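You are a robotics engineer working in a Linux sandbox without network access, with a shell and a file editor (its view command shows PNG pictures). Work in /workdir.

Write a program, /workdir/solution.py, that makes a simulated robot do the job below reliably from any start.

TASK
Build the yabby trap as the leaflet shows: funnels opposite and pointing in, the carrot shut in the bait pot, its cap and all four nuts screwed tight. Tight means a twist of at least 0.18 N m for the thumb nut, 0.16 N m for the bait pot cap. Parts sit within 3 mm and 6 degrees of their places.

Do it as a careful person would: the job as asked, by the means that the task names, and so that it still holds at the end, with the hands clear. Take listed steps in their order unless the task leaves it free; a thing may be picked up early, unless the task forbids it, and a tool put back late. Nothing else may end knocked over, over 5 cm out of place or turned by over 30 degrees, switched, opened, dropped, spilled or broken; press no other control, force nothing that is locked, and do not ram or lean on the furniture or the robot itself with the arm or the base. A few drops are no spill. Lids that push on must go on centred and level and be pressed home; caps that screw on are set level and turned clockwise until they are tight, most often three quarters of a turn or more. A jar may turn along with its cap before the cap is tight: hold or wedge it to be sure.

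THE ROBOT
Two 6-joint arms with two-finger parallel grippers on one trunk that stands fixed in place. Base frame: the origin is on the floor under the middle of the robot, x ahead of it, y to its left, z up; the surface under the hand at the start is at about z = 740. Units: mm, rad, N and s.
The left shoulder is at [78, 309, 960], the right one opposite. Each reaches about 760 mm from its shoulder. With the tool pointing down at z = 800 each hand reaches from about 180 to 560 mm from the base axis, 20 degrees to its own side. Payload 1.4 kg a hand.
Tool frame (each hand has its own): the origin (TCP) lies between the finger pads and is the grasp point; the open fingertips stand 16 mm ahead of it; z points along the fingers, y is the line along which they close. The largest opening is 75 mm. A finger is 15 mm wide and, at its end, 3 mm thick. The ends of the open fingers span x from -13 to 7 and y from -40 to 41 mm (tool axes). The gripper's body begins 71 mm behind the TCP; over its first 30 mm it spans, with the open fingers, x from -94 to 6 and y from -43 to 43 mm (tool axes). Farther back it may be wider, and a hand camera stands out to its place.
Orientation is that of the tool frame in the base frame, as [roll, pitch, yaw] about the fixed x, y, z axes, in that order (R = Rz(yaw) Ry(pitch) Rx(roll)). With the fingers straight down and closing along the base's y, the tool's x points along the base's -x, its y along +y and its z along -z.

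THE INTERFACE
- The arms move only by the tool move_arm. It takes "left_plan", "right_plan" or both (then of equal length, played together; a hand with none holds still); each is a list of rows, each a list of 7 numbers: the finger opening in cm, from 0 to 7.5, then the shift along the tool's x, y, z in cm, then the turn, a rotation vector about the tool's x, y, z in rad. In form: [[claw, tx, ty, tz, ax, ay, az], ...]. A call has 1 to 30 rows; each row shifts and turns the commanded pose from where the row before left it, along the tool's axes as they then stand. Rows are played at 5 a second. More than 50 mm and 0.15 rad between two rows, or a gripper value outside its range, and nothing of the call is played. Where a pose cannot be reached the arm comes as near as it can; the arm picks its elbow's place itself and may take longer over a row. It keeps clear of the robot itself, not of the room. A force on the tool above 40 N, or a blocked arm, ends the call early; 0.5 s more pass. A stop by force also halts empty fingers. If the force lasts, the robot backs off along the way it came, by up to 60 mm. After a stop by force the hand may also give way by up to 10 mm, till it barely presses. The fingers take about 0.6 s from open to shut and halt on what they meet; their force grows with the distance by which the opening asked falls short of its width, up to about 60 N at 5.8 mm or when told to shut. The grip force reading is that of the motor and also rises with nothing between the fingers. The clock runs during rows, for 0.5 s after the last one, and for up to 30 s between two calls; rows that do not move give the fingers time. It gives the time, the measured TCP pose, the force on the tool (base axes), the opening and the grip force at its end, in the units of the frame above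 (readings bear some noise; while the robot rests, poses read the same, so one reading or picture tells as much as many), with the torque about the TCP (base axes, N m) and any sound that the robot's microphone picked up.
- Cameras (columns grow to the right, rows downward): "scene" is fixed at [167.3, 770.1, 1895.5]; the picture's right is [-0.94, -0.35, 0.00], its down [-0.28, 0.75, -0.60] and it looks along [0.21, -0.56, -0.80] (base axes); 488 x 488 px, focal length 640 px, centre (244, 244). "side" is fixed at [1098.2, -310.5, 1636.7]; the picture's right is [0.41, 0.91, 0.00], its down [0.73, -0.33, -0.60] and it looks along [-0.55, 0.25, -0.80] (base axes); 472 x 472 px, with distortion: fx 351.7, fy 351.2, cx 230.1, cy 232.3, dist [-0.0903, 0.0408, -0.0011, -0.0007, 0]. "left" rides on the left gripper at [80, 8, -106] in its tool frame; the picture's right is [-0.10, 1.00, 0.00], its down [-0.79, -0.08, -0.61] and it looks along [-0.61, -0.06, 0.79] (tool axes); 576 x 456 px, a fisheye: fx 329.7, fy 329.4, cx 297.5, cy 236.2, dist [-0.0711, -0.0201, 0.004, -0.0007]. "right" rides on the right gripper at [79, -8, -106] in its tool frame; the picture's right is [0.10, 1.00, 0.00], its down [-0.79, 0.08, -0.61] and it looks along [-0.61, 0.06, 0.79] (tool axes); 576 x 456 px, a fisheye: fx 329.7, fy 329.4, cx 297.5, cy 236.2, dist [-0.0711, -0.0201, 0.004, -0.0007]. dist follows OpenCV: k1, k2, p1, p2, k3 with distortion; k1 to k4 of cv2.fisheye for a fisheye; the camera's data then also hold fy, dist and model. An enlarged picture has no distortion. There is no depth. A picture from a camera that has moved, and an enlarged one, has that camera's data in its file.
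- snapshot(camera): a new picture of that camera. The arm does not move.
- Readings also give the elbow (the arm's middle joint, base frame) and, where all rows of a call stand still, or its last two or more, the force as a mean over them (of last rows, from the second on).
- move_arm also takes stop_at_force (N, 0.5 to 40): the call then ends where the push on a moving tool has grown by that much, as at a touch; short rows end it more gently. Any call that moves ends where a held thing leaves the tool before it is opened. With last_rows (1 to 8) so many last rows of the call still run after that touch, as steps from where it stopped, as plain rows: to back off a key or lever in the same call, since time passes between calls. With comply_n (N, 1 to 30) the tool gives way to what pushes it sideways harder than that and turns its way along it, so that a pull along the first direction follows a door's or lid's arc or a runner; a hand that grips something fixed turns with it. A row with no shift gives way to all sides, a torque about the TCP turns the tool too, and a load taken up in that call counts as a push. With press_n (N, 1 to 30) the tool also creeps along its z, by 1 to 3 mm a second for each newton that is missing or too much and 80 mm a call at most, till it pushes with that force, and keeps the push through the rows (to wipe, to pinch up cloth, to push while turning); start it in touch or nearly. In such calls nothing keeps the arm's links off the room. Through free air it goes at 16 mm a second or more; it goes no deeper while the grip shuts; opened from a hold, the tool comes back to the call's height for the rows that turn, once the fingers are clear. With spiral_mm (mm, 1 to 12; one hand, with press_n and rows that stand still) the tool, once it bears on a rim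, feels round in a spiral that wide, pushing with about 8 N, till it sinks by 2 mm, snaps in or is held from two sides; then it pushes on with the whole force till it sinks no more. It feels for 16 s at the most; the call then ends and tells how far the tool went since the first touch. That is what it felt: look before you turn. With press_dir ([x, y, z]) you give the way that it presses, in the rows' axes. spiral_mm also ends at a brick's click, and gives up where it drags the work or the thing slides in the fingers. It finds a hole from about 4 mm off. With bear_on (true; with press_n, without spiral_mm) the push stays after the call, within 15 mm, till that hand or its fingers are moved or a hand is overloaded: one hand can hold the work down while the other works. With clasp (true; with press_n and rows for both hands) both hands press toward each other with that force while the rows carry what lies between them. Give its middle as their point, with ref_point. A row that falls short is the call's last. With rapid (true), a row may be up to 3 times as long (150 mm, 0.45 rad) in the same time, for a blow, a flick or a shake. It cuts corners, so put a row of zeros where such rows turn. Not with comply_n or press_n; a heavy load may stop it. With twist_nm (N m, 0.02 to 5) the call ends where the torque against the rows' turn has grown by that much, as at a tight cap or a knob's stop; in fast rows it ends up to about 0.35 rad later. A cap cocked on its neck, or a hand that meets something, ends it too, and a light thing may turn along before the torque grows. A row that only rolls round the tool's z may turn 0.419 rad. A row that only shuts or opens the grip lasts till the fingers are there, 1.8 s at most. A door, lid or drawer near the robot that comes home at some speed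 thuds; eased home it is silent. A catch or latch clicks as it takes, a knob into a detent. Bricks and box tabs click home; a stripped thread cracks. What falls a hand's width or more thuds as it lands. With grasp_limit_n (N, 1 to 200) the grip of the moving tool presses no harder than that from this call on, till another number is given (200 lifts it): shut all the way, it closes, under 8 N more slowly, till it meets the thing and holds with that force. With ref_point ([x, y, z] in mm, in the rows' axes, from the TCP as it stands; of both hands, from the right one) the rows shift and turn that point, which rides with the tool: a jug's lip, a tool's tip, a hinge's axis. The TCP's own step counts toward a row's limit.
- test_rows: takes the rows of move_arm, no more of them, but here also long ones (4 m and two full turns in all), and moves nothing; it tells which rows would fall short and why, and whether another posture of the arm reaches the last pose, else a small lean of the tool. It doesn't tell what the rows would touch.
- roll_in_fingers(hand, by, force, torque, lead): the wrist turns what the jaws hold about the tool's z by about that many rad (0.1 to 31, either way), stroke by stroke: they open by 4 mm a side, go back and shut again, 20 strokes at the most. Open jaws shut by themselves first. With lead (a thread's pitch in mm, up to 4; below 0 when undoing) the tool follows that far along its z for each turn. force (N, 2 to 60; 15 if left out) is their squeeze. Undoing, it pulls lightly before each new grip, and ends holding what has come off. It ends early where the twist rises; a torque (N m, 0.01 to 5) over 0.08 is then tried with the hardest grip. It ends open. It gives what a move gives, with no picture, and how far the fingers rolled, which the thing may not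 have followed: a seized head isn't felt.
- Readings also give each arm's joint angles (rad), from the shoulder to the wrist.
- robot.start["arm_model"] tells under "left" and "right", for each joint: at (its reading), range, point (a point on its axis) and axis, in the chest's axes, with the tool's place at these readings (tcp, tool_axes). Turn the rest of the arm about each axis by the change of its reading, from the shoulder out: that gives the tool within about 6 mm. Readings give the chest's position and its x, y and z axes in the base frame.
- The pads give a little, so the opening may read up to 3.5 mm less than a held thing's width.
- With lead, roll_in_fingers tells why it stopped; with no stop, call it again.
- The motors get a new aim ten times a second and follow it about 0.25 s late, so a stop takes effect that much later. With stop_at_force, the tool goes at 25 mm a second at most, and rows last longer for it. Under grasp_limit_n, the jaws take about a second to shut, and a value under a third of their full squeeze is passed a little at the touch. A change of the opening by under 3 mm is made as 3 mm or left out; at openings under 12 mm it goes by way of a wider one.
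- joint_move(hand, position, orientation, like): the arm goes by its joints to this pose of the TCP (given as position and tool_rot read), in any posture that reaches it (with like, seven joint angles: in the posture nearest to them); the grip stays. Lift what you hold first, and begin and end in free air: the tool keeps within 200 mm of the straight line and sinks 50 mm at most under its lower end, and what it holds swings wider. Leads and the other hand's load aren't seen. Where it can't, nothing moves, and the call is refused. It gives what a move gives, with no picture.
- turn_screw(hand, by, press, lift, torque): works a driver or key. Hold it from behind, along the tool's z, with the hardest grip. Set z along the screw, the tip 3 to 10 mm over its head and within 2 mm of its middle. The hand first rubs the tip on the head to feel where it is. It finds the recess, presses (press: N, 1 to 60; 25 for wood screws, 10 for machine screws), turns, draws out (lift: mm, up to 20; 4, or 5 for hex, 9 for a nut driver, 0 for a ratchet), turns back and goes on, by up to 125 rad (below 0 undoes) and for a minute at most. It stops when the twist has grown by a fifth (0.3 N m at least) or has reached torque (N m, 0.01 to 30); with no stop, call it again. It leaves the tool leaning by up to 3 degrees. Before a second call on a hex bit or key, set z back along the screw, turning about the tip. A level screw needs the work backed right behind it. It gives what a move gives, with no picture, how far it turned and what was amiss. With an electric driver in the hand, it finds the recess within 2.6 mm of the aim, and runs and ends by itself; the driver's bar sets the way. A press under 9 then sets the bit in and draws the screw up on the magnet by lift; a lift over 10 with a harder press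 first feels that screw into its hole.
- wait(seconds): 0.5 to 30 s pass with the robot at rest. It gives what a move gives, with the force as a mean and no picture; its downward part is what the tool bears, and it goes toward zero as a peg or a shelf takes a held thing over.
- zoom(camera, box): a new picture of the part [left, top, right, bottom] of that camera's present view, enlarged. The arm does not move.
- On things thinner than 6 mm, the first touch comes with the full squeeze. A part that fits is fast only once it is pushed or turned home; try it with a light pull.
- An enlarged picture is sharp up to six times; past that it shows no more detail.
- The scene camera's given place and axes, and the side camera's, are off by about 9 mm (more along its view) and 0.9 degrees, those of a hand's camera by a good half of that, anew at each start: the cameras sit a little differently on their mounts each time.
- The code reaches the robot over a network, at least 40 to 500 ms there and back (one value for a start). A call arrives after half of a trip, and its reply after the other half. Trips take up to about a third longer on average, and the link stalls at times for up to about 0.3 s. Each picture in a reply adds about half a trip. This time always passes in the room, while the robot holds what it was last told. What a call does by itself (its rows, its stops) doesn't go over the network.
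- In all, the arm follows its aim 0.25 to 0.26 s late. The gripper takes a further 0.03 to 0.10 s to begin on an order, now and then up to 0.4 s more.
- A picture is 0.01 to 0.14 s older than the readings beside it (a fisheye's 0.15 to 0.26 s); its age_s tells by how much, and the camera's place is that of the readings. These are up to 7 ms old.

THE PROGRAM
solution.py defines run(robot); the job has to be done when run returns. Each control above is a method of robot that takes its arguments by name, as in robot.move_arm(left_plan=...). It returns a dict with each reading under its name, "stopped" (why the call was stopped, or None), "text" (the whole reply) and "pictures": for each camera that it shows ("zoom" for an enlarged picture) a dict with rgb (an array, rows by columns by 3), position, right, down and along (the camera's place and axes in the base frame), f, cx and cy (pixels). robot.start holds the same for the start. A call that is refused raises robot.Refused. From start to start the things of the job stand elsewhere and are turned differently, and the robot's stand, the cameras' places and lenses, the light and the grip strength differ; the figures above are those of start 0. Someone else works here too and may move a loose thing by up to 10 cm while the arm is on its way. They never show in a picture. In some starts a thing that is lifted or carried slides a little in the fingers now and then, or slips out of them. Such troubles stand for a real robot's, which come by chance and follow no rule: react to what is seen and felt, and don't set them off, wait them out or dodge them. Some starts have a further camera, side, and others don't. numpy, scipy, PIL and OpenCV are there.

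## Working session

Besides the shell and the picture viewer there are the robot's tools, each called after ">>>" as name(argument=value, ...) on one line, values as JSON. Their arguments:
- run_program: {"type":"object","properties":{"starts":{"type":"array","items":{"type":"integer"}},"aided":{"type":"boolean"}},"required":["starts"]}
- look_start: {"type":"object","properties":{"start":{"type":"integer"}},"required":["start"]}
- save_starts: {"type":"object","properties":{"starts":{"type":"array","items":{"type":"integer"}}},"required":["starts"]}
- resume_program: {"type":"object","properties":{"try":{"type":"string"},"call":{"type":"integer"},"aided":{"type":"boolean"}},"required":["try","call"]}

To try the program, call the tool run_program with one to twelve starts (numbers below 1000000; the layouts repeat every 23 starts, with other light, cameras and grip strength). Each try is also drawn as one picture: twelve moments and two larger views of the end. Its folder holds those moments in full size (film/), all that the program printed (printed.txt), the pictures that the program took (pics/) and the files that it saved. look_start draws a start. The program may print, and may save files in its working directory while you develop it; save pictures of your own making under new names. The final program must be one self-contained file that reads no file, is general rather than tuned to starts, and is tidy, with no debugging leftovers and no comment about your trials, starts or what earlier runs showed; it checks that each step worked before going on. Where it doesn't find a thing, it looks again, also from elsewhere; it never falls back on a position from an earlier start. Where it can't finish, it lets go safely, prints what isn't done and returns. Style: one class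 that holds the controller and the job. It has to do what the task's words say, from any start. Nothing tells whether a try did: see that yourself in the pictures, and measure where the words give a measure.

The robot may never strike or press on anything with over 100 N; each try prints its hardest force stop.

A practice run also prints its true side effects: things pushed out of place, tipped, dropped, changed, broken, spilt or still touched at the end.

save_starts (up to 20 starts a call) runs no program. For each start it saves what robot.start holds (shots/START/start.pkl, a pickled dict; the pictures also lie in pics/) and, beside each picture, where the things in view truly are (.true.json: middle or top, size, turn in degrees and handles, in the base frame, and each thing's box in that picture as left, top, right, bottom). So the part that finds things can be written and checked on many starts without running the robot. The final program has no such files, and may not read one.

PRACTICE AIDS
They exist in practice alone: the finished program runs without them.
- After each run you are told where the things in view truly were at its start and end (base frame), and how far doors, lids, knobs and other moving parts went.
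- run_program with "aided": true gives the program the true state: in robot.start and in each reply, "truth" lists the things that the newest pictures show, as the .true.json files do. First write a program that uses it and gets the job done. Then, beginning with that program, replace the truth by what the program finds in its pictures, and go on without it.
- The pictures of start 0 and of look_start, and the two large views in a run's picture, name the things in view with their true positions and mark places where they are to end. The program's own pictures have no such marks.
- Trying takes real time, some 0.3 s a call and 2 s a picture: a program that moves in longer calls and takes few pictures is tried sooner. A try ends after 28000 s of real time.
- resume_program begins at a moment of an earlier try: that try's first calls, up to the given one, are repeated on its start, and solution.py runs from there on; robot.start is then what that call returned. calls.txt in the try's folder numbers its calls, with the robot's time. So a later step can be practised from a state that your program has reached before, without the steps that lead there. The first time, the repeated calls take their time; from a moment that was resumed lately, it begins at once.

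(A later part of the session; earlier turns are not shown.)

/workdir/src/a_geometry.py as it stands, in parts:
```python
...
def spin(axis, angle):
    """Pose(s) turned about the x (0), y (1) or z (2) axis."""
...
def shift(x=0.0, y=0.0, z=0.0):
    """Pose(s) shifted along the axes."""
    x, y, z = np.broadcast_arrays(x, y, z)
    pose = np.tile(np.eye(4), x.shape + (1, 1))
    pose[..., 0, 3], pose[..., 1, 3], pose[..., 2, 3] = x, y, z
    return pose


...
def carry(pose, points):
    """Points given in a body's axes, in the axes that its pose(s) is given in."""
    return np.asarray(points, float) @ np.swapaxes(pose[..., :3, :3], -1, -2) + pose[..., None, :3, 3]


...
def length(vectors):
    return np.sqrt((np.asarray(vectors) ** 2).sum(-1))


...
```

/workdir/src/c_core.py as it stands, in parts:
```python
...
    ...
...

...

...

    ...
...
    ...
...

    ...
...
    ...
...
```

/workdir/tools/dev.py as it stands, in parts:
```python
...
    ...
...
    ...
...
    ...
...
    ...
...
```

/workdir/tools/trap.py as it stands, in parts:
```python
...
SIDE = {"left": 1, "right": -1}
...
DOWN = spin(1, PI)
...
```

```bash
        edges += prism(circle(2, 8), 0, ROD_TOP, corner, creases="t", parts="t")
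        solids += [block((100, -127, 0), (127, 127, 16), quarter), drum(3, 16, ROD_TOP, corner)]
    return shape(edges, solids)


def post_shape():
    face = [(11, -2.8, 0), (6.3, -2.8, 0), (6.3, 2.8, 0), (11, 2.8, 0), (11, 11, 0)]
    outline = carry(QUARTERS, face).reshape(-1, 3)[:, :2]
    edges = (prism(outline, 0, POST_HEIGHT, creases="tb")
             + prism(rectangle(3.5)[::-1], 0, POST_HEIGHT, creases="tb", parts="tb"))
    return shape(edges, [block((-11, -11, 0), (11, 11, POST_HEIGHT))], weight=1.0)


def wall_shape(funnel):
    solids = [block((-WALL_LENGTH / 2, -2, 0), (WALL_LENGTH / 2, 2, WALL_HEIGHT))]
    if funnel:
        solids.append(drum(35, 0, 20, shift(z=WALL_HEIGHT / 2) @ spin(0, -PI / 2)))
    return shape(prism(rectangle(WALL_LENGTH / 2, 2), 0, WALL_HEIGHT), solids, "green", 0.5)


def rim_shape():
    along_x = shift(z=GRIP_HEIGHT) @ spin(1, PI / 2)
    edges = prism(rectangle(125), 0, RIM_THICKNESS) + prism(rectangle(99)[::-1], 0, RIM_THICKNESS)
    solids = [drum(9, -30, 30, along_x), drum(2.5, -112, 112, along_x)]
    for quarter in QUARTERS:
        solids.append(block((99, -125, 0), (125, 125, RIM_THICKNESS), quarter))
    solids += [drum(2.5, RIM_THICKNESS, GRIP_HEIGHT, shift(x)) for x in (-112, 112)]
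    return shape(edges, solids, "black", 2.0)


def round_shape(radius, height, colour, weight, hole=0.0):
    edges = prism(circle(radius, 36), 0, height)
    return shape(edges, [drum(radius, 0, height)], colour, weight)


def fingers_shape(gap):
    """The outlines of the two fingers as the hand's own camera sees them."""
    edges = []
    for side in (-1, 1):
        outer = np.c_[7.87 + (16 - FINGER_Z) * 0.011, gap / 2 + FINGER_THICKNESS, FINGER_Z]
        inner = np.array([[-50, gap / 2 + 1.94, -33.2], [-5.36, gap / 2 - 0.81, 14.9], [7.87, gap / 2 - 0.81, 14.9]])
        for line, outward in ((outer, side), (inner, -side)):
            line = line * [1, side, 1]
            edges += [[start, end, (-1, outward * 0.01, 1), (1, 0, -1), (1, 1, 1)] for start, end in zip(line, line[1:])]
    return shape(edges, [])


SHAPES = {"base": base_shape(), "post": post_shape(), "mesh wall": wall_shape(False),
          "funnel wall": wall_shape(True), "rim": rim_shape(), "nut": round_shape(12.2, 12.5, "brass", 0.4),
          "cap": round_shape(25.3, 24.5, "orange", 0.2), "carrot": round_shape(15, 49, "orange", 0.3),
          "fingers": fingers_shape(75)}
SHELF = (block((-70, -440, 770), (160, 440, 862)), drum(45, 860, 1900))


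def solid_distances(solids, balls):
    """The least room between the solids and the balls (last two axes)."""
    room = np.full(balls.shape[:-2], np.inf)
    low, high = (balls[..., :3] - balls[..., 3:]).reshape(-1, 3).min(0), (balls[..., :3] + balls[..., 3:]).reshape(-1, 3).max(0)
    for pose, half in solids:
        extent = np.abs(pose[:3, :3]) @ half[:3] + 40
        if (pose[:3, 3] - extent > high).any() or (pose[:3, 3] + extent < low).any():
            continue
        beyond = np.abs((balls[..., :3] - pose[:3, 3]) @ (pose[:3, :3] @ SLABS.T)) - half
        distance = np.maximum(length(np.maximum(beyond[..., :3], 0)), beyond.max(-1))
        room = np.minimum(room, (distance - balls[..., 3]).min(-1))
    return room


def hidden(points, solids, balls):
    """Which points (camera axes) lie behind the solids or the balls."""
    distance = length(points)
    rays = points / distance[:, None]
    depth = rays @ balls[:, :3].T
    aside = length(balls[:, :3]) ** 2 - depth ** 2
    covered = ((aside < balls[:, 3] ** 2) & (depth > 0) & (depth < distance[:, None] + balls[:, 3] / 2)).any(1)
    for pose, half in solids:
        normals = pose[:3, :3] @ SLABS.T
        inner = half - 0.4
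        if half[3] == half[0]:
            inner = inner * [0.92, 0.92, 1, 0.92, 0.92]
        rate, middle = rays @ normals + 1e-9, pose[:3, 3] @ normals
        first, second = (middle - inner) / rate, (middle + inner) / rate
        enter, leave = np.minimum(first, second).max(1), np.maximum(first, second).min(1)
        covered |= (enter < leave) & (leave > 0) & (enter < distance)
    return covered
E
cat > b_vision.py <<'E'


# ------------------------------------------------------------------ pictures

def camera_pose(picture):
    pose = shift(*picture["position"])
    left, _, right = np.linalg.svd(np.array([picture["right"], picture["down"], picture["along"]]).T)
    pose[:3, :3] = left @ right
    return pose


def project(picture, points):
    """Pixels (column, row) of points given in the camera's axes."""
    aside = length(points[..., :2]) + 1e-9
    angle = np.arctan2(aside, points[..., 2])
    terms = picture.get("dist")
    if picture.get("model") == "fisheye":
        angle = np.minimum(angle, 1.5)
        radius = angle * np.polyval([*terms[::-1], 1], angle ** 2)
    else:
        radius = np.tan(np.minimum(angle, 1.45))
        if terms is not None:
            square = np.minimum(radius ** 2, 1.2)
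            radius = radius * (1 + terms[0] * square + terms[1] * square ** 2)
    focal = [picture["f"], picture.get("fy", picture["f"])]
    return points[..., :2] * (radius / aside)[..., None] * focal + [picture["cx"] - 0.5, picture["cy"] - 0.5]


def in_picture(picture, points, border=3):
    rows, columns = picture["rgb"].shape[:2]
    pixels = project(picture, points)
    inside = (pixels > border).all(-1) & (pixels < [columns - 1 - border, rows - 1 - border]).all(-1)
    return inside & (points[..., 2] > 0.48 * length(points))


def ramp(values, low, high):
    return np.clip((values - low) / (high - low), 0, 1)


def likeness(rgb, colour):
    """From 0 to 1, how much each pixel has the colour."""
    red, green, blue = np.moveaxis(rgb.astype(np.float32) + 6, -1, 0)
    if colour == "green":
        return ramp((green - red) / (green + red), -0.04, 0.22)
    if colour == "orange":
        return ramp((red - green) / (red + green), 0.08, 0.32)
    if colour == "brass":
        return ramp((green - blue) / (green + blue), 0.14, 0.42)
    return ramp(-np.maximum(np.maximum(red, green), blue), -170, -70)


def features(picture, colour):
    """The channels in which a part's edges are sought."""
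    cache = picture.setdefault("features", {})
    if colour not in cache:
        rgb = picture["rgb"].astype(np.float32)
        if colour:
            cache[colour] = (likeness(rgb, colour) * 100)[..., None]
        else:
            red, green, blue = np.moveaxis(rgb, -1, 0)
            cache[colour] = np.dstack([rgb.mean(2), red - blue, green - (red + blue) / 2])
    return cache[colour]


def edge_points(picture, model, pose, scenery, spacing=7.0):
    """Points on the edges of a part (own axes) that show at this pose (camera axes).

    Returned with the edges' directions and a direction that leads out of the part.
    """
    eye = inverse(pose)[:3, 3]
    start, end, first, second, crease = np.moveaxis(model.edges, 1, 0)
    sight = eye - (start + end) / 2
    lit_first, lit_second = (first * sight).sum(1) > 0, (second * sight).sum(1) > 0
    shown = (lit_first != lit_second) | (lit_first & (crease[:, 0] > 0))
    start, end, outward = start[shown], end[shown], (first + second)[shown]
    span = length(np.diff(project(picture, carry(pose, np.stack([start, end], 1))), axis=1))[:, 0]
    total = np.r_[0, np.cumsum(np.minimum(span, 2500) / spacing)]
    marks = np.arange(0.5, total[-1], 1.0)
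    edge = np.searchsorted(total, marks) - 1
    part = (marks - total[edge]) / np.diff(total)[edge]
    along = (end - start)[edge]
    points = start[edge] + along * part[:, None]
    keep = in_picture(picture, carry(pose, points), 5)
    solids = scenery.solids + [(pose @ solid, half) for solid, half in model.solids]
    keep[keep] = ~hidden(carry(pose, points[keep]), solids, scenery.balls)
    return points[keep], (along / length(along)[:, None])[keep], outward[edge][keep]


def edge_pixels(picture, pose, sample):
    """For edge points: pixels, outward normals, rates by a twist of the part, and pixels per mm."""
    points, along, outward = sample
    pixels = project(picture, carry(pose, points))
    by_point = np.stack([project(picture, carry(pose, points + step)) - pixels for step in np.eye(3) * 0.01], -1) * 100
    tangent = np.einsum("nij,nj->ni", by_point, along)
    normals = tangent[:, ::-1] * [1, -1] / (length(tangent)[:, None] + 1e-9)
    normals *= np.where(np.einsum("ni,nij,nj->n", normals, by_point, outward) < 0, -1, 1)[:, None]
    rates = np.concatenate([np.cross(points[:, None], by_point), by_point], -1)
    return pixels, normals, rates, length(np.einsum("ni,nij->nj", normals, by_point))


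def edge_strength(change):
    """From the change of the channels along an outward normal (last axis)."""
    return np.maximum(-change[..., 0], 0) if change.shape[-1] == 1 else length(change)


def nearest_edges(channels, pixels, normals, reach):
    """How far along its normal each point has a likely edge, and that edge's clearness."""
    steps = np.arange(-reach - 2, reach + 3)
    grid = (pixels[:, None, None] + steps[:, None, None] * normals[:, None, None]
            + np.arange(-2, 3)[:, None] * (normals[:, ::-1] * [1, -1])[:, None, None]).astype(np.float32)
    grid = grid.reshape(len(pixels), -1, 2)
    values = cv2.remap(channels, grid[..., 0], grid[..., 1], cv2.INTER_LINEAR, borderMode=cv2.BORDER_REPLICATE)
    values = values.reshape(len(pixels), len(steps), 5, -1).mean(2)
    strength = edge_strength(values[:, 2:] - values[:, :-2]) / 2
    before, middle, after = strength[:, :-2], strength[:, 1:-1], strength[:, 2:]
    merit = ((middle >= before) & (middle > after) & (middle > 2.5)) * np.minimum(middle, 25) ** 0.7
    merit = merit * np.exp(-2 * (steps[2:-2] / reach) ** 2)
    best = np.arange(len(pixels)), merit.argmax(1)
    bend = np.minimum(before[best] - 2 * middle[best] + after[best], -1e-6)
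    offset = best[1] - reach + np.clip((before[best] - after[best]) / bend / 2, -0.5, 0.5)
    return offset, (merit[best] > 0) * np.minimum(middle[best] / 10, 1)


def likely_twists(channels, pixels, normals, rates, spread, count):
    """Searches the spread of a part's pose; gives the best twists and the search's grain in pixels."""
    root = np.linalg.cholesky(spread)
    across = np.einsum("ni,nij->nj", normals, rates) @ root
    sizes = np.linalg.svd(across, compute_uv=False) / math.sqrt(len(pixels))
    grain = 1.5
    while np.prod(np.maximum(1, 3 * sizes / grain)) > 5000:
        grain *= 1.2
    if sizes[0] < 1.0:
        return [np.zeros(6)], grain
    small = cv2.GaussianBlur(channels, (0, 0), max(0.3 * grain, 0.7))
    small = cv2.resize(small, None, fx=1.4 / grain, fy=1.4 / grain, interpolation=cv2.INTER_AREA)
    small = small.reshape(small.shape[:2] + (-1,))
    down, right = np.gradient(small, axis=(0, 1))
    angles = np.arange(16) * PI / 8
    maps = []
    for angle in angles:
        facing = edge_strength(right * math.cos(angle) + down * math.sin(angle))
        sideways = length(down * math.cos(angle) - right * math.sin(angle))
        clear = np.maximum(facing - sideways, 0)
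        maps.append(np.pad(cv2.GaussianBlur(clear / (clear + 8), (0, 0), 0.8), 1))
    maps = np.array(maps)
    chosen = np.arange(len(pixels))[::len(pixels) // 120 + 1]
    bins = np.round(np.arctan2(normals[chosen, 1], normals[chosen, 0]) * 8 / PI).astype(int) % 16
    moves = (rates[chosen] @ root * 1.4 / grain).reshape(-1, 6).T.astype(np.float32)
    origin = ((pixels[chosen] + 0.5) * 1.4 / grain + 1).astype(np.float32)

    def merit(draws):
        cells = (origin + (draws.astype(np.float32) @ moves).reshape(len(draws), -1, 2)).astype(np.int32)
        found = maps[bins, cells[..., 1].clip(0, maps.shape[1] - 1), cells[..., 0].clip(0, maps.shape[2] - 1)]
        return found.mean(1) * np.exp(-0.008 * (draws ** 2).sum(1))

    axes = np.linalg.svd(across, full_matrices=False)[2]
    random = np.random.default_rng(0)
    widths = 1.4 * (sizes > 0.3 * grain)
    draws = random.normal(size=(int(np.prod(np.maximum(1, 3 * sizes / grain)) * 4) + 200, 6)) * widths @ axes
    scores, best = merit(draws), []
    while len(best) < count and scores.max() > 0.6 * (best[0][1] if best else 0):
        top = draws[scores.argmax()]
        near = top + random.normal(size=(150, 6)) * np.minimum(widths, 0.5 * grain / (sizes + 1e-9)) @ axes
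        near = np.vstack([top, near])
        best.append((near[merit(near).argmax()], scores.max()))
        scores[length((draws - top) @ axes.T * sizes) < 2.5 * grain] = -1
    return [root @ draw for draw, _ in best], grain


def refine(picture, model, expected, spread, pose, scenery, grain):
    """Draws a pose onto the picture's edges."""
    channels, prior = features(picture, model.colour), np.linalg.inv(spread)
    reaches = [int(reach) for reach in grain * 2.5 * 0.62 ** np.arange(8) if reach > 4] + [4, 3, 3]
    for round_, reach in enumerate(reaches):
        if round_ in (0, len(reaches) - 3):
            sample = edge_points(picture, model, pose, scenery)
            if len(sample[0]) < 8:
                return None
        pixels, normals, rates, scale = edge_pixels(picture, pose, sample)
        offset, clearness = nearest_edges(channels, pixels, normals, reach)
        across = np.einsum("ni,nij->nj", normals, rates)
        noise = np.hypot(max(0.18 * reach, 0.5), 0.12 * scale)
        away, step = twist(inverse(expected) @ pose), np.zeros(6)
        for soft in (3.0, 1.5, 1.5):
            miss = (offset - across @ step) / noise
            weight = clearness / noise ** 2 / (1 + (miss / soft) ** 2) ** 2 * min(1, (60 / len(miss)) ** 0.5)
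            information = across.T @ (weight[:, None] * across)
            step = np.linalg.solve(information + prior, across.T @ (weight * offset) - prior @ away)
        seen = pose @ motion(np.linalg.solve(information + prior * 1e-3, across.T @ (weight * offset)
                                             + prior @ step * 1e-3))
        pose = pose @ motion(step)
    agrees = clearness * np.exp(-((offset - across @ step) / noise) ** 2 / 4)
    away = twist(inverse(expected) @ pose)
    return SimpleNamespace(pose=pose, seen=seen, information=information, match=agrees.mean(), points=len(agrees),
                           surprise=math.sqrt(away @ prior @ away), pixels=pixels, agrees=agrees)


def fit_edges(picture, model, expected, spread, scenery):
    """The pose (camera axes) near the expected one at which a part's edges best match the picture."""
    sample = edge_points(picture, model, expected, scenery)
    if len(sample[0]) < 8:
        return None
    pixels, normals, rates, _ = edge_pixels(picture, expected, sample)
    twists, grain = likely_twists(features(picture, model.colour), pixels, normals, rates, spread, 4)
    fits = [refine(picture, model, expected, spread, expected @ motion(guess), scenery, grain) for guess in twists]
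    return max(filter(None, fits), default=None,
               key=lambda fit: fit.match * min(1, fit.points / len(pixels)) ** 0.5 - 0.006 * fit.surprise ** 2)
E
cat > c_core.py <<'E'


# ------------------------------------------------------------------ the job

class TrapBuilder:
    """The controller of the two arms, what it believes about the room, and the job."""

    def __init__(self, robot):
        self.robot = robot
        self.reply = robot.start
        self.random = np.random.default_rng(1)
        self.covariance = np.zeros((0, 0))
        self.bodies, self.arms, self.cameras, self.parts = [], {}, {}, []
        pictures = robot.start["pictures"]
        for hand in SIDE:
            joints = self.read_joints(hand)
            arm = SimpleNamespace(joints=joints, aim=joints.copy(), claw=75.0, gap=75.0, load=None, sag=np.zeros(6),
                                  way=np.zeros(6), errors=np.zeros(18), lens=pictures[hand],
                                  mount=inverse(links(hand, joints)[6]) @ camera_pose(pictures[hand]))
            arm.errors[12:] = np.array([0, 0.5, 1.6, 6, 4, 0]) / 1000
            arm.index = self.extend(np.r_[[0.016] * 6, [0.003] * 6, np.array([0.1, 1, 1.2, 4, 4, 0.1]) / 1000])
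            self.arms[hand] = arm
            arm.tool = self.add("fingers", hand, np.eye(4), [0.003] * 3 + [1.0] * 3)
            self.cameras[hand] = self.add("camera", arm.tool, arm.mount, [0.007] * 3 + [3.2, 3.2, 5.6])
        for name in set(pictures) - set(SIDE):
            self.cameras[name] = self.add("camera", None, camera_pose(pictures[name]), [0.012] * 3 + [7, 7, 14])

    # -------------------------------------------------------------- what is believed

    def extend(self, sigmas):
        """Adds states to the filter and gives their indices."""
        size = len(self.covariance)
        self.covariance = np.pad(self.covariance, (0, len(sigmas)))
        self.covariance[size:, size:] = np.diag(np.square(sigmas))
        return slice(size, size + len(sigmas))

    def add(self, kind, parent, local, sigmas):
        """A new body; its parent is another body, a hand's name or, for the room, None."""
        body = SimpleNamespace(kind=kind, parent=parent, local=local, index=self.extend(sigmas),
                               shape=SHAPES.get(kind), done=False)
        self.bodies.append(body)
        if kind not in ("camera", "fingers"):
            self.parts.append(body)
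        return body

    def rebase(self, body, parent, local, sigmas, about=np.eye(4)):
        """Believes a body anew; the sigmas hold in the axes given as a pose in the body."""
        body.parent, body.local = parent, local
        self.covariance[body.index, :] = self.covariance[:, body.index] = 0
        self.loosen(body, sigmas, about)

    def loosen(self, body, sigmas, about=np.eye(4)):
        root = adjoint(about) * sigmas
        self.covariance[body.index, body.index] += root @ root.T

    def joint_errors(self, hand, joints):
        """True minus read joint angles: offset, play and flex."""
        offset, play, flex = self.arms[hand].errors.reshape(3, 6)
        return offset + play + flex * own_weight(hand, links(hand, joints))

    def true_joints(self, hand):
        joints = self.arms[hand].joints
        return joints + self.joint_errors(hand, joints)

    def pose(self, body):
        if body is None:
            return np.eye(4)
        if isinstance(body, str):
            return links(body, self.true_joints(body))[6]
        return self.pose(body.parent) @ body.local

    def tool(self, hand):
        return self.pose(self.arms[hand].tool)

    def rates(self, body):
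        """The twist of a body (room's axes) for a change of each state."""
        if body is None:
            return np.zeros((6, len(self.covariance)))
        if isinstance(body, str):
            rates, frames = self.rates(None), links(body, self.true_joints(body))
            twists = joint_twists(body, frames)
            rates[:, self.arms[body].index] = np.hstack([twists, twists, twists * own_weight(body, frames)])
            return rates
        rates = self.rates(body.parent)
        rates[:, body.index] += adjoint(self.pose(body))
        return rates

    def relation(self, observer, body):
        """A body's pose from an observer, and its twist (own axes) for a change of each state."""
        pose = self.pose(body)
        return inverse(self.pose(observer)) @ pose, adjoint(inverse(pose)) @ (self.rates(body) - self.rates(observer))

    def correct(self, change):
        for arm in self.arms.values():
            arm.errors = arm.errors + change[arm.index]
        for body in self.bodies:
            body.local = body.local @ motion(change[body.index])

    def learn(self, observer, body, seen, information):
        """An iterated Kalman update by a measured pose of a body from an observer."""
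        floor = np.diag([0.0015 ** 2] * 3 + [0.12 ** 2] * 3)
        information = np.linalg.solve(np.eye(6) + information @ floor, information)
        total = np.zeros(len(self.covariance))
        for _ in range(3):
            pose, rates = self.relation(observer, body)
            shared = self.covariance @ rates.T
            gain = shared @ np.linalg.solve(np.eye(6) + information @ rates @ shared, information)
            change = gain @ (twist(inverse(pose) @ seen) + rates @ total) - total
            self.correct(change)
            total += change
        self.covariance -= gain @ shared.T
        self.covariance = (self.covariance + self.covariance.T) / 2

    def solids(self, leave_out=()):
        """The solids of the robot's shelf and of all parts."""
        solids = list(SHELF)
        for part in self.parts:
            if not any(part is other for other in leave_out):
                pose = self.pose(part)
                solids += [(pose @ solid, half) for solid, half in part.shape.solids]
        return solids

    # -------------------------------------------------------------- seeing

    def picture(self, camera, box=None):
        if box is None:
            picture = self.robot.snapshot(camera=camera)["pictures"][camera]
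        else:
            picture = self.robot.zoom(camera=camera, box=[float(edge) for edge in box])["pictures"]["zoom"]
        if camera in SIDE:
            self.note_joints(camera, solve(camera, camera_pose(picture) @ inverse(self.arms[camera].mount))[0])
        return dict(picture, camera=camera)

    def close_up(self, camera, points, border=10.0):
        """A picture that is enlarged to points in the room, with a border in mm."""
        lens = self.robot.start["pictures"][camera]
        points = carry(inverse(self.pose(self.cameras[camera])), points)
        size = np.array(lens["rgb"].shape[1::-1])
        pixels = project(lens, points).clip(0, size)
        scale = lens["f"] / length(points).min()
        side = max(np.ptp(pixels, axis=0).max() + 2 * border * scale, size[0] * scale / 5, size[0] / 6)
        if side > 0.8 * size.min():
            return self.picture(camera)
        corner = ((pixels.min(0) + pixels.max(0) - side) / 2).clip(0, size - side)
        return self.picture(camera, np.r_[corner, corner + side])

    def scenery(self, camera, body):
        """What may hide a body from a camera, in that camera's axes."""
        to_camera = inverse(self.pose(self.cameras[camera]))
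        if body.kind == "fingers":
            return SimpleNamespace(solids=[], balls=np.zeros((0, 4)))
        balls = []
        for hand, arm in self.arms.items():
            in_tool = carry_balls(arm.tool.local, hand_balls(hand, arm.gap))
            if hand == camera:
                balls.append(carry_balls(self.pose(hand), in_tool[:-len(CAMERA)]) + [0, 0, 0, 0.5])
            else:
                balls.append(arm_balls(hand, self.true_joints(hand), in_tool) + [0, 0, 0, 2])
        return SimpleNamespace(solids=[(to_camera @ pose, half) for pose, half in self.solids([body])],
                               balls=carry_balls(to_camera, np.vstack(balls)))

    def measure(self, picture, body, least=0.45):
        """Fits a body to a picture and, where it matches, learns from that."""
        camera = self.cameras[picture["camera"]]
        expected, rates = self.relation(camera, body)
        spread = rates @ self.covariance @ rates.T + np.diag([1e-4 ** 2] * 3 + [0.02 ** 2] * 3)
        fit = fit_edges(picture, body.shape, expected, spread, self.scenery(picture["camera"], body))
        if fit is None or fit.match < least or fit.surprise > 6:
            return None
        self.learn(camera, body, fit.seen, fit.information)
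        return fit

    def outline(self, body):
        return carry(self.pose(body), body.shape.edges[:, :2].reshape(-1, 3))

    # -------------------------------------------------------------- moving

    def read_joints(self, hand):
        roll, pitch, yaw = self.reply[hand + "_tool_rot"]
        read = shift(*self.reply[hand + "_position"]) @ spin(2, yaw) @ spin(1, pitch) @ spin(0, roll)
        return solve(hand, read)[0]

    def note_joints(self, hand, joints):
        """Takes a new reading; the farther the joints have turned, the less is known of their play."""
        arm = self.arms[hand]
        travel = np.abs(joints - arm.joints)
        travel = np.maximum(travel - 0.0015, 0)
        kept = np.exp(-travel.sum() / 2.0 - np.minimum(travel, 0.01) * [40, 5, 5, 10, 20, 20])
        play = np.arange(arm.index.start + 6, arm.index.start + 12)
        arm.errors[6:12] *= kept
        self.covariance[play, :] *= kept[:, None]
        self.covariance[:, play] *= kept
        self.covariance[play, play] += (1 - kept ** 2) * 0.003 ** 2
        arm.joints = joints

    def call(self, control, **arguments):
        self.reply = getattr(self.robot, control)(**arguments)
        for hand, arm in self.arms.items():
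            self.note_joints(hand, self.read_joints(hand))
            arm.gap = self.reply[hand + "_finger_gap"]
        return self.reply["stopped"]

    def play(self, hand, aims, **options):
        """Commands a series of joint angles, one a row; gives the reason if it was stopped."""
        arm = self.arms[hand]
        aims = np.clip(aims, LOWEST - [0, 0, 0.1, 0, 0, 0], HIGHEST)
        fine = [arm.aim]
        for aim in aims:
            step = twist(inverse(links(hand, fine[-1])[6]) @ links(hand, aim)[6])
            count = int(max(length(step[:3]) / 0.13, length(step[3:]) / 44)) + 1
            fine += list(np.linspace(fine[-1], aim, count + 1)[1:])
        poses = links(hand, fine)[6]
        steps = [twist(step) for step in inverse(poses[:-1]) @ poses[1:]]
        rows = [[float(value) for value in (arm.claw / 10, *step[3:] / 10, *step[:3])] for step in steps]
        for first in range(0, len(rows), 30):
            stopped = self.call("move_arm", **{hand + "_plan": rows[first:first + 30]}, **options)
            arm.aim = fine[min(first + 30, len(rows))]
            if stopped:
                arm.aim = arm.joints.copy()
                return stopped
        return None

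    def giving(self, hand, joints, force, point):
        """How far the joints give way when a point of the tool presses with a force."""
        frames = links(hand, joints)
        return force @ point_rates(joint_twists(hand, frames), carry(frames[6], [point])[0]) / STIFFNESS

    def follow(self, hand, path, rest=1, **options):
        """Follows true joint angles, commanding ahead by the joints' friction and by the load."""
        arm, aims = self.arms[hand], []
        before, way = arm.joints, arm.way
        for joints in path:
            joints = joints - self.joint_errors(hand, joints)
            moving = np.abs(joints - before) > 0.003
            way, before = np.where(moving, np.sign(joints - before), way), np.where(moving, joints, before)
            aims.append(joints + arm.sag + way * FRICTION_LAG + self.burden(hand, joints))
        start = arm.joints
        stopped = self.play(hand, aims + aims[-1:] * rest, **options)
        arm.way, arm.wanted = way, joints
        return stopped

    def burden(self, hand, joints):
        load = self.arms[hand].load
        if load is None:
            return np.zeros(6)
        centre = carry(load.local, [load.shape.balls[:, :3].mean(0)])[0]
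        return self.giving(hand, joints, np.array([0, 0, load.shape.weight]), centre)

    def reach(self, hand, tool):
        """True joint angles for tool pose(s), and their distance from the limits."""
        return solve(hand, tool @ inverse(self.arms[hand].tool.local))

    def slide(self, hand, goal, step=12.0, **options):
        """Moves the tool on a straight line."""
        start = self.tool(hand)
        way = twist(inverse(start) @ goal)
        steps = int(max(length(way[3:]) / step, length(way[:3]) * 200 / step)) + 1
        return self.follow(hand, self.reach(hand, between(start, goal, steps))[0], **options)

    def grip(self, hand, claw, rows=2, **options):
        self.arms[hand].claw = claw
        return self.play(hand, [self.arms[hand].aim] * rows, **options)

    def room_check(self, hand, leave_out=(), gap=None, loaded=True):
        """A function that gives the room round the arm and its load for joint angles."""
        arm, other = self.arms[hand], self.arms[OTHER[hand]]
        balls = hand_balls(hand, arm.gap if gap is None else gap)
        if arm.load is not None and loaded:
            balls = np.vstack([balls, carry_balls(arm.load.local, arm.load.shape.balls)])
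        balls = carry_balls(arm.tool.local, balls)
        solids = self.solids([*leave_out, arm.load])
        coarse = np.vstack([PALM[::2] + [0, 0, 0, 12], CAMERA[:1] * [1, -SIDE[hand], 1, 1],
                            [[-5, 0, -5, other.gap / 2 + 14], [-35, 0, -42, other.gap / 2 + 28]]])
        neighbour = arm_balls(OTHER[hand], self.true_joints(OTHER[hand]), coarse)

        def room(joints):
            own = arm_balls(hand, joints, balls).astype(np.float32)
            few = own[..., ::3, None, :]
            apart = (length(few[..., :3] - neighbour[:, :3]) - few[..., 3] - neighbour[:, 3]).min((-1, -2))
            above = (own[..., 2] - own[..., 3]).min(-1) - TABLE
            return np.minimum(np.minimum(solid_distances(solids, own), above), apart - 10)
        return room

    def route(self, hand, goal):
        """Corners of a free way in joint space (a lazily checked road map), or None."""
        start, room = self.true_joints(hand), self.room_check(hand)
        levers = np.array([450, 450, 350, 220, 170, 110])
        ends = room(np.array([start, goal]))
        for wanted in (28, 18, 10):
            nodes = start + (goal - start) * self.random.uniform(-0.1, 1.1, (90, 1))
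            nodes = nodes + self.random.normal([0, -0.2, 0, -0.1, 0, 0], [0.15, 0.25, 0.25, 0.3, 0.2, 0.25], (90, 6))
            nodes = nodes.clip(LOWEST + 0.1, HIGHEST - 0.05)
            nodes = np.vstack([start, goal, nodes[room(nodes) > wanted]])
            cost, checked = length((nodes[:, None] - nodes) * levers) + 40, set()
            for _ in range(60):
                way = cheapest_way(cost)
                if way is None:
                    break
                for edge in zip(way, way[1:]):
                    if edge not in checked:
                        points = np.linspace(*nodes[list(edge)], int(cost[edge] / 16))
                        needed = (ends - 1 + 0.12 * length((points[:, None] - nodes[:2]) * levers)).min(1)
                        if (room(points) < np.minimum(needed, wanted)).any():
                            cost[edge] = cost[edge[::-1]] = np.inf
                            break
                        checked.add(edge)
                else:
                    return nodes[way]
        return None

    def travel(self, hand, goal):
        """Moves the tool to a pose by a free way; tells whether it got there."""
        joints, margin = self.reach(hand, goal)
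        corners = self.route(hand, joints) if margin > 0 else None
        if corners is None:
            return False
        path = []
        for start, end in zip(corners, corners[1:]):
            tools = links(hand, np.linspace(start, end, 8))[6]
            way = np.sum([length(twist(step).reshape(2, 3)) for step in inverse(tools[:-1]) @ tools[1:]], 0)
            parts = np.linspace(0, 1, int(max(way[0] / 0.1, way[1] / 30)) + 4)[1:]
            path += list(start + (end - start) * (parts - 0.11 * np.sin(2 * PI * parts))[:, None])
        return not self.follow(hand, path)

    def viewpoints(self, hand, target, distances, slopes=(0.5, 0.75, 1.0, 1.25), bearings=np.arange(-2.4, 2.5, 0.3)):
        """Tool poses from which a hand's camera has a point in the clear part of its picture."""
        distance, slope, bearing = (grid.ravel() for grid in np.meshgrid(distances, slopes, bearings))
        sight = spin(2, bearing) @ spin(1, slope)
        eye = shift(*(target - sight[:, :3, 0] * distance[:, None]).T)
        tools = eye @ spin(2, bearing) @ spin(1, slope - PI / 2 + 0.33) @ DOWN @ shift(*-self.arms[hand].mount[:3, 3])
        joints, margin = self.reach(hand, tools)
        good = margin > 0.1
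        if good.any():
            good[good] = self.room_check(hand)(joints[good]) > 20
        return tools[good], joints[good]


def cheapest_way(cost):
    """The cheapest way from node 0 to node 1 by a matrix of costs, or None."""
    queue, reached = [(0.0, [0])], set()
    while queue:
        spent, way = heapq.heappop(queue)
        node = way[-1]
        if node == 1:
            return way
        if node not in reached:
            reached.add(node)
            for after in np.flatnonzero(np.isfinite(cost[node])):
                if after not in reached:
                    heapq.heappush(queue, (spent + cost[node, after], way + [int(after)]))
    return None
E
cat > /workdir/tools/build.sh <<'E'
#!/bin/bash
cd /workdir/src; cat [a-z]_*.py > /workdir/tools/trap.tmp && mv /workdir/tools/trap.tmp /workdir/tools/trap.py
E
chmod +x /workdir/tools/build.sh; /workdir/tools/build.sh
cat > /workdir/tools/dev.py <<'E'
"""development wrapper: logging, overlays, truth"""
import sys,os,pickle,time,copy
import trap
from trap import *
np.set_printoptions(precision=2,suppress=True,linewidth=200)
KIND={'yabby trap base':'base','corner post':'post','mesh wall':'mesh wall','funnel wall':'funnel wall','carrot chunk':'carrot','top rim':'rim','thumb nut':'nut','bait pot cap':'cap'}
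def overlay(picture,fit,s=1):
    im=np.ascontiguousarray(picture['rgb']).copy()
    if s!=1: im=cv2.resize(im,None,fx=s,fy=s,interpolation=cv2.INTER_CUBIC)
    if fit is not None:
        for u,a in zip(fit.pixels,fit.agrees):
            cv2.circle(im,(int((u[0]+.5)*s*8-4),int((u[1]+.5)*s*8-4)),10,(0,255,0) if a>.4 else (255,0,255),-1,cv2.LINE_AA,3)
    return im
_fit=trap.fit_edges
LAST={}
def logged_fit(picture,model,expected,spread,scenery):
    t=time.time(); fit=_fit(picture,model,expected,spread,scenery); LAST.update(fit=fit,expected=expected,spread=spread,scenery=scenery,t=time.time()-t); return fit
trap.fit_edges=logged_fit
class Dev(TrapBuilder):
    nfit=0; ncall=0; quiet=False; dump=True
    def __init__(s,robot):
        s.moves=[]; super().__init__(robot)
    def call(s,control,**k):
        s.ncall+=1; r=super().call(control,**k)
        if r: print('  STOPPED',control,r)
        return r
    def picture(s,camera,box=None):
        s.ncall+=1; p=super().picture(camera,box); p['n']=s.ncall; return p
    def play(s,hand,aims,**o):
        a=s.arms[hand]; q0=a.joints.copy(); c0=a.aim.copy(); r=super().play(hand,aims,**o)
        s.moves.append(dict(n=s.ncall,hand=hand,q0=q0,c0=c0,aims=np.array(aims),c=a.aim.copy(),q=a.joints.copy(),load=a.load.kind if a.load else None,F=s.reply[hand+'_force'],T=s.reply[hand+'_ft_torque'],t=s.reply['time']))
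        return r
    def measure(s,picture,body,least=0.45,**k):
        r=super().measure(picture,body,least,**k); fit=LAST['fit']; s.nfit+=1
        txt='none' if fit is None else 'match %.2f n %d surprise %.1f move %s'%(fit.match,fit.points,fit.surprise,twist(inverse(LAST['expected'])@fit.pose)*[57.3,57.3,57.3,1,1,1])
        if not s.quiet: print('  fit %d pic %s %s %s %s %s (%.2fs)'%(s.nfit,picture.get('n'),picture['camera'],body.kind,'OK' if r else 'REJECTED',txt,LAST['t']))
        if s.dump:
            os.makedirs('fits',exist_ok=True)
            pic={k:v for k,v in picture.items() if k not in('features','rgb')}; pic['jpg']=cv2.imencode('.png',np.ascontiguousarray(picture['rgb']))[1] if s.dump==2 else cv2.imencode('.jpg',np.ascontiguousarray(picture['rgb']),[1,95,cv2.IMWRITE_JPEG_SAMPLING_FACTOR,cv2.IMWRITE_JPEG_SAMPLING_FACTOR_444])[1]
            h=picture['camera']
            pickle.dump(dict(pic=pic,kind=body.kind,camera=s.pose(s.cameras[h]),world=s.pose(body),ok=bool(r),q=s.arms[h].joints if h in SIDE else None,way=s.arms[h].way if h in SIDE else None,mount=s.cameras[h].local,**LAST),open('fits/%d.pkl'%s.nfit,'wb'))
        return r
    def from_truth(s,truth,sig=6):
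        for t in truth:
            k=KIND.get(t['name'])
            if k is None: continue
            c=t['centre']; yaw=np.radians(t['yaw'])
            if 'wall' in k:
                M=shift(c[0],c[1],748)@spin(2,yaw)@shift(0,-9 if k[0]=='f' else 0); s.add(k,None,M,[.03,.004,.02,sig,sig,1])
            else: s.add(k,None,on_table(c[0],c[1],yaw),[1e-4,1e-4,.05 if k in('base','post','rim') else 1e-4,sig,sig,.05])
    def of(s,kind): return [p for p in s.parts if p.kind==kind]
    def show(s,h,tag=''):
        a=s.arms[h]; r=s.reply
        print(tag,'#%d'%s.ncall,h,'t',r['time'],'tcp',s.tool(h)[:3,3],'aim-q',(a.aim-a.joints)*1000,'F',r[h+'_force'],'T',r[h+'_ft_torque'],'gap',r[h+'_finger_gap'],r[h+'_grip_force'])
    def state(s):
        for h,a in s.arms.items(): print(h,'off',a.errors[:6]*1000,'flex',a.errors[12:]*1000,'tool',twist(a.tool.local)*[1e3,1e3,1e3,1,1,1],'mount',twist(inverse(a.mount)@s.cameras[h].local)*[1e3,1e3,1e3,1,1,1])
    def save(s,name='state'):
        d={k:v for k,v in s.__dict__.items() if k not in('robot',)}; d['reply']={k:v for k,v in s.reply.items() if k!='pictures'}
        pickle.dump(d,open(name+'.pkl','wb')); print('SAVED',name,'at call',s.ncall)
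    @classmethod
    def load(cls,robot,path):
        s=cls.__new__(cls); s.__dict__.update(pickle.load(open(path,'rb'))); s.robot=robot
        for b in s.bodies: b.shape=SHAPES.get(b.kind)
        return s
def load_fit(run,n):
    d=pickle.load(open(f'{run}/fits/{n}.pkl','rb')); d['pic']['rgb']=cv2.imdecode(d['pic']['jpg'],1); return d
E
cd /workdir/tools; cat > t1.py <<'E'
from dev import *
from mosaic import mosaic
Dev.dump=False; Dev.quiet=True
ims=[]
for i in range(0,26):
    st=pickle.load(open(f'../shots/{i}/start.pkl','rb')); s=Dev(SimpleNamespace(start=st)); out=[]
    for h in SIDE:
        p=dict(st['pictures'][h],camera=h); f=s.measure(p,s.arms[h].tool); f0=LAST['fit']
        out.append('%s %.2f %.1f %s %.2fs'%(bool(f),f0.match,f0.surprise,twist(inverse(s.arms[h].mount)@s.cameras[h].local)*[1e3,1e3,1e3,1,1,1],LAST['t']))
    print(i,*out)
E
python3 t1.py
```

```text
0 True 0.82 2.3 [ 1.64 -2.48  1.97  2.24 -4.27  9.38] 0.21s True 0.87 2.4 [ 0.48 -5.47 -6.97 -3.32  0.23 -9.78] 0.19s
1 True 0.83 2.1 [ 5.19  2.29 -6.63 -0.58 -3.16 -7.76] 0.19s True 0.82 1.1 [-4.17  0.69  2.27 -0.02 -1.02  4.39] 0.19s
2 True 0.85 2.6 [ -1.42  -2.81 -14.13   0.97   4.19   1.77] 0.19s True 0.84 1.2 [ 1.1  -2.74 -4.47 -0.18 -2.08 -3.89] 0.19s
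3 True 0.81 2.9 [ 3.7  10.29 -8.23  1.59 -5.64 -5.34] 0.19s True 0.84 1.0 [ 3.52 -2.34  3.75 -0.99  0.39  2.23] 0.19s
4 True 0.87 2.1 [-2.07  4.3  11.92 -0.55 -2.41  1.34] 0.19s True 0.80 1.5 [-0.43 -1.33  0.86 -0.81 -3.43 -5.46] 0.18s
5 True 0.78 1.4 [ 8.64 -0.1  -0.69  1.22  0.54  1.76] 0.18s True 0.82 2.6 [  4.21  -9.26 -13.04  -0.17   1.36   4.32] 0.17s
6 True 0.87 3.0 [  5.34  -8.34 -10.92  -1.83  -6.15   1.54] 0.20s True 0.83 2.1 [ 2.96 -8.55  3.52 -3.73  2.8   2.03] 0.16s
7 True 0.85 2.9 [ 1.1  -9.51 -9.81 -5.17  4.43 -1.2 ] 0.17s True 0.83 2.8 [ 9.23 -0.19  7.68 -3.28 -6.08  1.85] 0.17s
8 True 0.83 2.3 [-8.74 -3.6  -1.11 -1.27  0.91  9.64] 0.20s True 0.89 2.7 [ -7.5   -1.25 -11.41   1.79  -4.53   4.3 ] 0.19s
9 True 0.84 1.8 [-2.36  7.11  0.8   4.17  1.76 -1.25] 0.21s True 0.83 1.7 [ 2.14 -2.19 -5.49  0.62  0.89  7.68] 0.19s
10 True 0.80 1.4 [-7.09  1.19 -4.23  1.15 -0.8  -1.94] 0.19s True 0.81 1.4 [-6.69 -2.55  2.5   2.28 -0.67 -0.57] 0.21s
11 True 0.81 2.1 [-6.08  7.07  0.05  1.56  0.82 -8.4 ] 0.22s True 0.85 3.0 [-2.25 -9.15  0.05 -5.07 -2.12 11.89] 0.21s
12 True 0.66 3.3 [ 0.13 -4.59 -2.03  1.71 -0.22 18.  ] 0.20s True 0.85 2.5 [5.21 8.16 6.06 4.22 3.22 5.01] 0.22s
13 True 0.84 2.0 [ 4.23  2.82 -0.2  -5.32 -2.57 -1.24] 0.24s True 0.85 0.9 [-4.06  1.62  4.13  0.92 -0.35  0.29] 0.23s
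14 True 0.78 2.0 [-1.77 -2.81 -1.24 -1.96 -2.5  -9.29] 0.22s True 0.87 2.3 [ 2.44  2.11 12.5   0.1   0.92  7.09] 0.20s
15 True 0.83 2.0 [ -5.07  -2.54 -12.11  -0.27   0.54  -1.52] 0.19s True 0.85 2.1 [-2.26 -6.96  2.38  1.39  0.89 -9.28] 0.20s
16 True 0.79 2.1 [ 5.06 -5.97 -6.92  1.07 -2.24 -6.34] 0.19s True 0.85 2.6 [11.55  8.34  8.02  2.96  0.41  2.58] 0.20s
17 True 0.82 1.7 [-0.06  2.45  5.5   1.39 -3.35  5.1 ] 0.20s True 0.81 1.5 [-1.03 -1.48 -2.8  -0.62 -4.19 -1.89] 0.18s
18 True 0.81 1.7 [-3.49  5.4   3.25  1.66 -3.64  0.82] 0.20s True 0.76 1.7 [ 1.16 -6.2  -1.21 -1.45 -1.85 -6.86] 0.20s
19 True 0.84 1.9 [ 3.34  6.57 -2.84  2.33  0.93  7.27] 0.21s True 0.87 2.4 [5.49 5.36 0.76 3.79 1.34 9.7 ] 0.20s
20 True 0.82 1.9 [-2.86  2.85 -5.13  4.29 -2.22  4.13] 0.21s True 0.83 3.8 [11.59  0.64  3.83  1.08 -7.86 12.37] 0.21s
21 True 0.80 2.3 [-4.62  3.62 -9.02  3.83  2.54 -3.95] 0.20s True 0.86 4.0 [  5.13  -3.7   -5.51   5.1  -10.87  -1.42] 0.21s
22 True 0.84 1.8 [ 5.87  3.37  1.65 -4.38 -1.31  0.08] 0.19s True 0.85 2.0 [-0.35 -7.51 -8.97 -0.68  1.17  5.16] 0.18s
23 True 0.80 2.8 [ -4.9    7.59   3.6    1.9    1.9  -12.9 ] 0.19s True 0.85 3.0 [ 7.05 -4.57 -5.64  2.5  -7.91  1.68] 0.17s
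24 True 0.84 1.1 [-0.8   5.04  0.87 -1.97 -1.57  1.66] 0.18s True 0.86 2.9 [-3.65  5.38  3.16  2.14 -1.77 14.17] 0.17s
25 True 0.85 1.5 [ 2.13  1.63  3.95 -3.32 -2.68  0.7 ] 0.18s True 0.84 1.0 [ 1.14 -2.9   1.62 -1.64 -2.23  1.48] 0.18s
```

```bash
cd /workdir; cat > solution.py <<'E'
import sys; sys.path.insert(0,'/workdir/tools')
from dev import *
def run(robot):
    Dev.dump=2
    s=Dev(robot); s.from_truth(robot.start['truth'],1.5)
    print([p.kind for p in s.parts])
    base=s.of('base')[0]
    for h in SIDE: s.measure(dict(robot.start['pictures'][h],camera=h),s.arms[h].tool)
    home={h:s.tool(h) for h in SIDE}
    def views(h,part,n,dist,target=None,box=None,**k):
        c=s.outline(part).mean(0) if target is None else target
        tools,q=s.viewpoints(h,c,dist,**k); used=[]
        for i in range(n):
            if not len(q): return
            d=np.min([length(tools[:,:3,2]-u[:3,2])+length(tools[:,:3,0]-u[:3,0])*.5 for u in used],0) if used else -length(q-s.true_joints(h))
            j=int(np.argmax(d)); used.append(tools[j]); t=time.time()
            if not s.travel(h,tools[j]): print('no way'); continue
            a=s.arms[h]; print('travel %.1fs'%(time.time()-t),'miss',(a.joints-a.wanted)*1000,'way',a.way)
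            p=s.close_up(h,s.outline(part) if box is None else box); s.measure(p,part,0.3)
            if part is base and i%2==0: s.measure(s.picture(h),s.arms[h].tool)
    for h in SIDE:
        views(h,base,5,(260,330),target=s.pose(base)[:3,3]); s.state(); s.travel(h,home[h])
    views('right',s.of('nut')[1],4,(150,),slopes=(.35,.6,.9,1.2)); views('right',s.of('cap')[0],4,(170,),slopes=(.35,.6,.9,1.2)); views('right',s.of('carrot')[0],4,(170,),slopes=(.3,.6,.9,1.2))
    views('right',s.of('rim')[0],4,(230,300),slopes=(.3,.5,.8,1.0)); s.travel('right',home['right'])
    post=min(s.of('post'),key=lambda p:s.pose(p)[1,3])
    views('left',post,4,(160,200),target=s.pose(post)[:3,3]+[0,0,95])
    views('left',s.of('mesh wall')[0],3,(230,280),slopes=(.4,.6,.9)); 
    for w in s.of('funnel wall'): views('left',w,3,(230,280),slopes=(.4,.6,.9))
    s.state()
    L=[]
    for yaw,tilt,bear in ((0,.5,(1.3,)),(-1.2,.5,(1.5,)),(-1.9,.3,(1.0,))):
        print(s.travel('left',shift(370,130,1030)@spin(2,yaw)@spin(1,-tilt)@DOWN))
        c=carry(s.tool('left'),[[10,0,-90]])[0]
        tools,q=s.viewpoints('right',c,(300,),slopes=(0.0,0.1,.2),bearings=bear); print(len(q))
        if len(q):
            s.travel('right',tools[0]); p=s.picture('right'); L.append(dict(pic=p,cam=s.pose(s.cameras['right']),tool=s.tool('left'),q=s.true_joints('left')))
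            p=s.close_up('right',carry(s.tool('left'),[[110,0,-140],[-100,0,-140],[0,0,20],[0,60,-70],[0,-60,-70]])); L.append(dict(pic=p,cam=s.pose(s.cameras['right']),tool=s.tool('left'),q=s.true_joints('left')))
    pickle.dump(L,open('hand.pkl','wb')); s.save()
E
```

```text
(no output)
```

>>> run_program(starts=[19], aided=true)

```text
start 19: the program ran to its end; ended at 301 s after 113 calls; force stops 0; side effects: none; picture: runs/009_start19/film.png
truly, at the start (base frame, mm): yabby trap base middle [301.0, 7.0, 811.0], turned -177.0 degrees; corner post middle [362.0, 451.0, 796.0], turned -102.0 degrees; mesh wall middle [556.0, 143.0, 800.0], turned 2.0 degrees; corner post middle [420.0, 386.0, 796.0], turned -99.0 degrees; mesh wall middle [554.0, 197.0, 800.0], turned 2.0 degrees; corner post middle [465.0, 511.0, 796.0], turned -89.0 degrees; funnel wall middle [551.0, 260.0, 800.0], turned 2.0 degrees; corner post middle [354.0, 334.0, 796.0], turned -70.0 degrees; funnel wall middle [550.0, 314.0, 800.0], turned 2.0 degrees; carrot chunk middle [428.0, -336.0, 764.0], turned -105.0 degrees; top rim middle [767.0, -253.0, 764.0], turned -5.0 degrees; thumb nut middle [344.0, -422.0, 746.0], turned 110.0 degrees; thumb nut middle [302.0, -204.0, 746.0], turned 41.0 degrees; thumb nut middle [543.0, -369.0, 746.0], turned -108.0 degrees; thumb nut middle [521.0, -574.0, 746.0], turned -37.0 degrees; bait pot cap middle [497.0, -134.0, 752.0], turned -16.0 degrees
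truly, at the end (base frame, mm): yabby trap base middle [301.0, 7.0, 811.0], turned -177.0 degrees; corner post middle [362.0, 451.0, 796.0], turned -102.0 degrees; mesh wall middle [556.0, 143.0, 800.0], turned 2.0 degrees; corner post middle [420.0, 386.0, 796.0], turned -99.0 degrees; mesh wall middle [554.0, 197.0, 800.0], turned 2.0 degrees; corner post middle [465.0, 511.0, 796.0], turned -89.0 degrees; funnel wall middle [551.0, 260.0, 800.0], turned 2.0 degrees; corner post middle [354.0, 334.0, 796.0], turned -70.0 degrees; funnel wall middle [550.0, 314.0, 800.0], turned 2.0 degrees; carrot chunk middle [428.0, -336.0, 764.0], turned -105.0 degrees; top rim middle [767.0, -253.0, 764.0], turned -5.0 degrees; thumb nut middle [344.0, -422.0, 746.0], turned 110.0 degrees; thumb nut middle [302.0, -204.0, 746.0], turned 41.0 degrees; thumb nut middle [543.0, -369.0, 746.0], turned -108.0 degrees; thumb nut middle [521.0, -574.0, 746.0], turned -37.0 degrees; bait pot cap middle [497.0, -134.0, 752.0], turned -16.0 degrees
70 n 122 surprise 2.9 move [ 0.01  0.22 -0.09  0.32 -0.82 -1.92] (0.23s)
travel 3.4s miss [-3.7  -0.64 -7.57  7.13 -4.64 -0.8 ] way [ 1. -1.  1. -1.  1. -1.]
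  fit 38 pic 80 left post OK match 0.58 n 199 surprise 3.5 move [-0.18  0.58  0.05 -2.66 -1.07 -2.52] (0.25s)
travel 1.7s miss [-2.45  5.81 -0.74  2.05  1.79 -2.43] way [ 1.  1. -1.  1.  1.  1.]
  fit 39 pic 82 left mesh wall OK match 0.74 n 131 surprise 2.9 move [-2.44  0.22 -0.09 -0.12 -4.25 -3.07] (0.07s)
travel 1.9s miss [  0.03   4.06 -10.61   9.44   0.69   2.49] way [-1.  1. -1.  1. -1. -1.]
  fit 40 pic 84 left mesh wall OK match 0.90 n 60 surprise 1.9 move [ 0.14  0.46  0.08 -1.49  1.58 -4.25] (0.05s)
travel 4.3s miss [  1.39  14.83 -27.2   14.57  -3.71   0.73] way [ 1.  1. -1.  1.  1.  1.]
  fit 41 pic 87 left mesh wall OK match 0.71 n 159 surprise 2.7 move [ 0.63  0.09 -0.44 -2.29  0.33  0.2 ] (0.06s)
travel 1.8s miss [ -2.9    6.64 -18.52   6.9    0.83  -3.45] way [-1.  1.  1. -1.  1.  1.]
  fit 42 pic 89 left funnel wall OK match 0.85 n 58 surprise 1.9 move [-1.24  0.17  0.41  0.66  2.34 -1.97] (0.07s)
travel 5.8s miss [ 0.99  3.95 -2.73 -1.8   2.83  4.84] way [-1. -1.  1. -1. -1. -1.]
  fit 43 pic 92 left funnel wall OK match 0.74 n 57 surprise 2.8 move [ 0.64  0.53 -0.4  -2.44 -3.28 -3.68] (0.09s)
travel 2.8s miss [ 1.69  3.33 -5.43  5.42 -2.27  4.31] way [ 1. -1.  1. -1.  1.  1.]
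  fit 44 pic 94 left funnel wall OK match 0.67 n 101 surprise 2.1 move [-1.57  0.2  -0.08 -1.09 -2.9  -2.18] (0.06s)
travel 1.0s miss [ 2.93  1.86 -7.59  2.18 -0.61  2.95] way [-1. -1.  1. -1. -1. -1.]
  fit 45 pic 96 left funnel wall OK match 0.68 n 109 surprise 2.1 move [-2.1   0.17  0.26 -1.4   0.29 -3.06] (0.07s)
travel 2.4s miss [  0.34   7.23 -12.72   7.19   0.68   1.63] way [-1.  1. -1.  1. -1. -1.]
  fit 46 pic 98 left funnel wall OK match 0.61 n 98 surprise 1.9 move [-0.21  0.28 -0.16 -1.1  -3.15 -2.42] (0.04s)
travel 3.2s miss [ -0.21  12.36 -21.53  17.46  -3.77  -0.63] way [ 1.  1. -1.  1.  1.  1.]
  fit 47 pic 101 left funnel wall OK match 0.94 n 71 surprise 1.7 move [ 0.28  0.24 -0.29 -1.35  0.19 -1.19] (0.04s)
left off [ -2.51 -18.19   6.7   -5.35  -4.86   5.17] flex [0.   0.7  0.72 9.41 5.33 0.  ] tool [ 4.04 -1.12 -0.23  0.7  -0.   -2.  ] mount [ 3.71  8.8  -3.75  2.    0.96  7.24]
right off [-8.95  8.13 -7.04  7.89 -2.07 -6.23] flex [0.   0.15 1.7  5.42 0.91 0.  ] tool [-3.35 -3.02 -0.05 -1.14 -0.36 -3.5 ] mount [ 5.52  9.27 -0.56  3.22  1.32  9.71]
True
3
True
3
True
3
SAVED state at call 113
```

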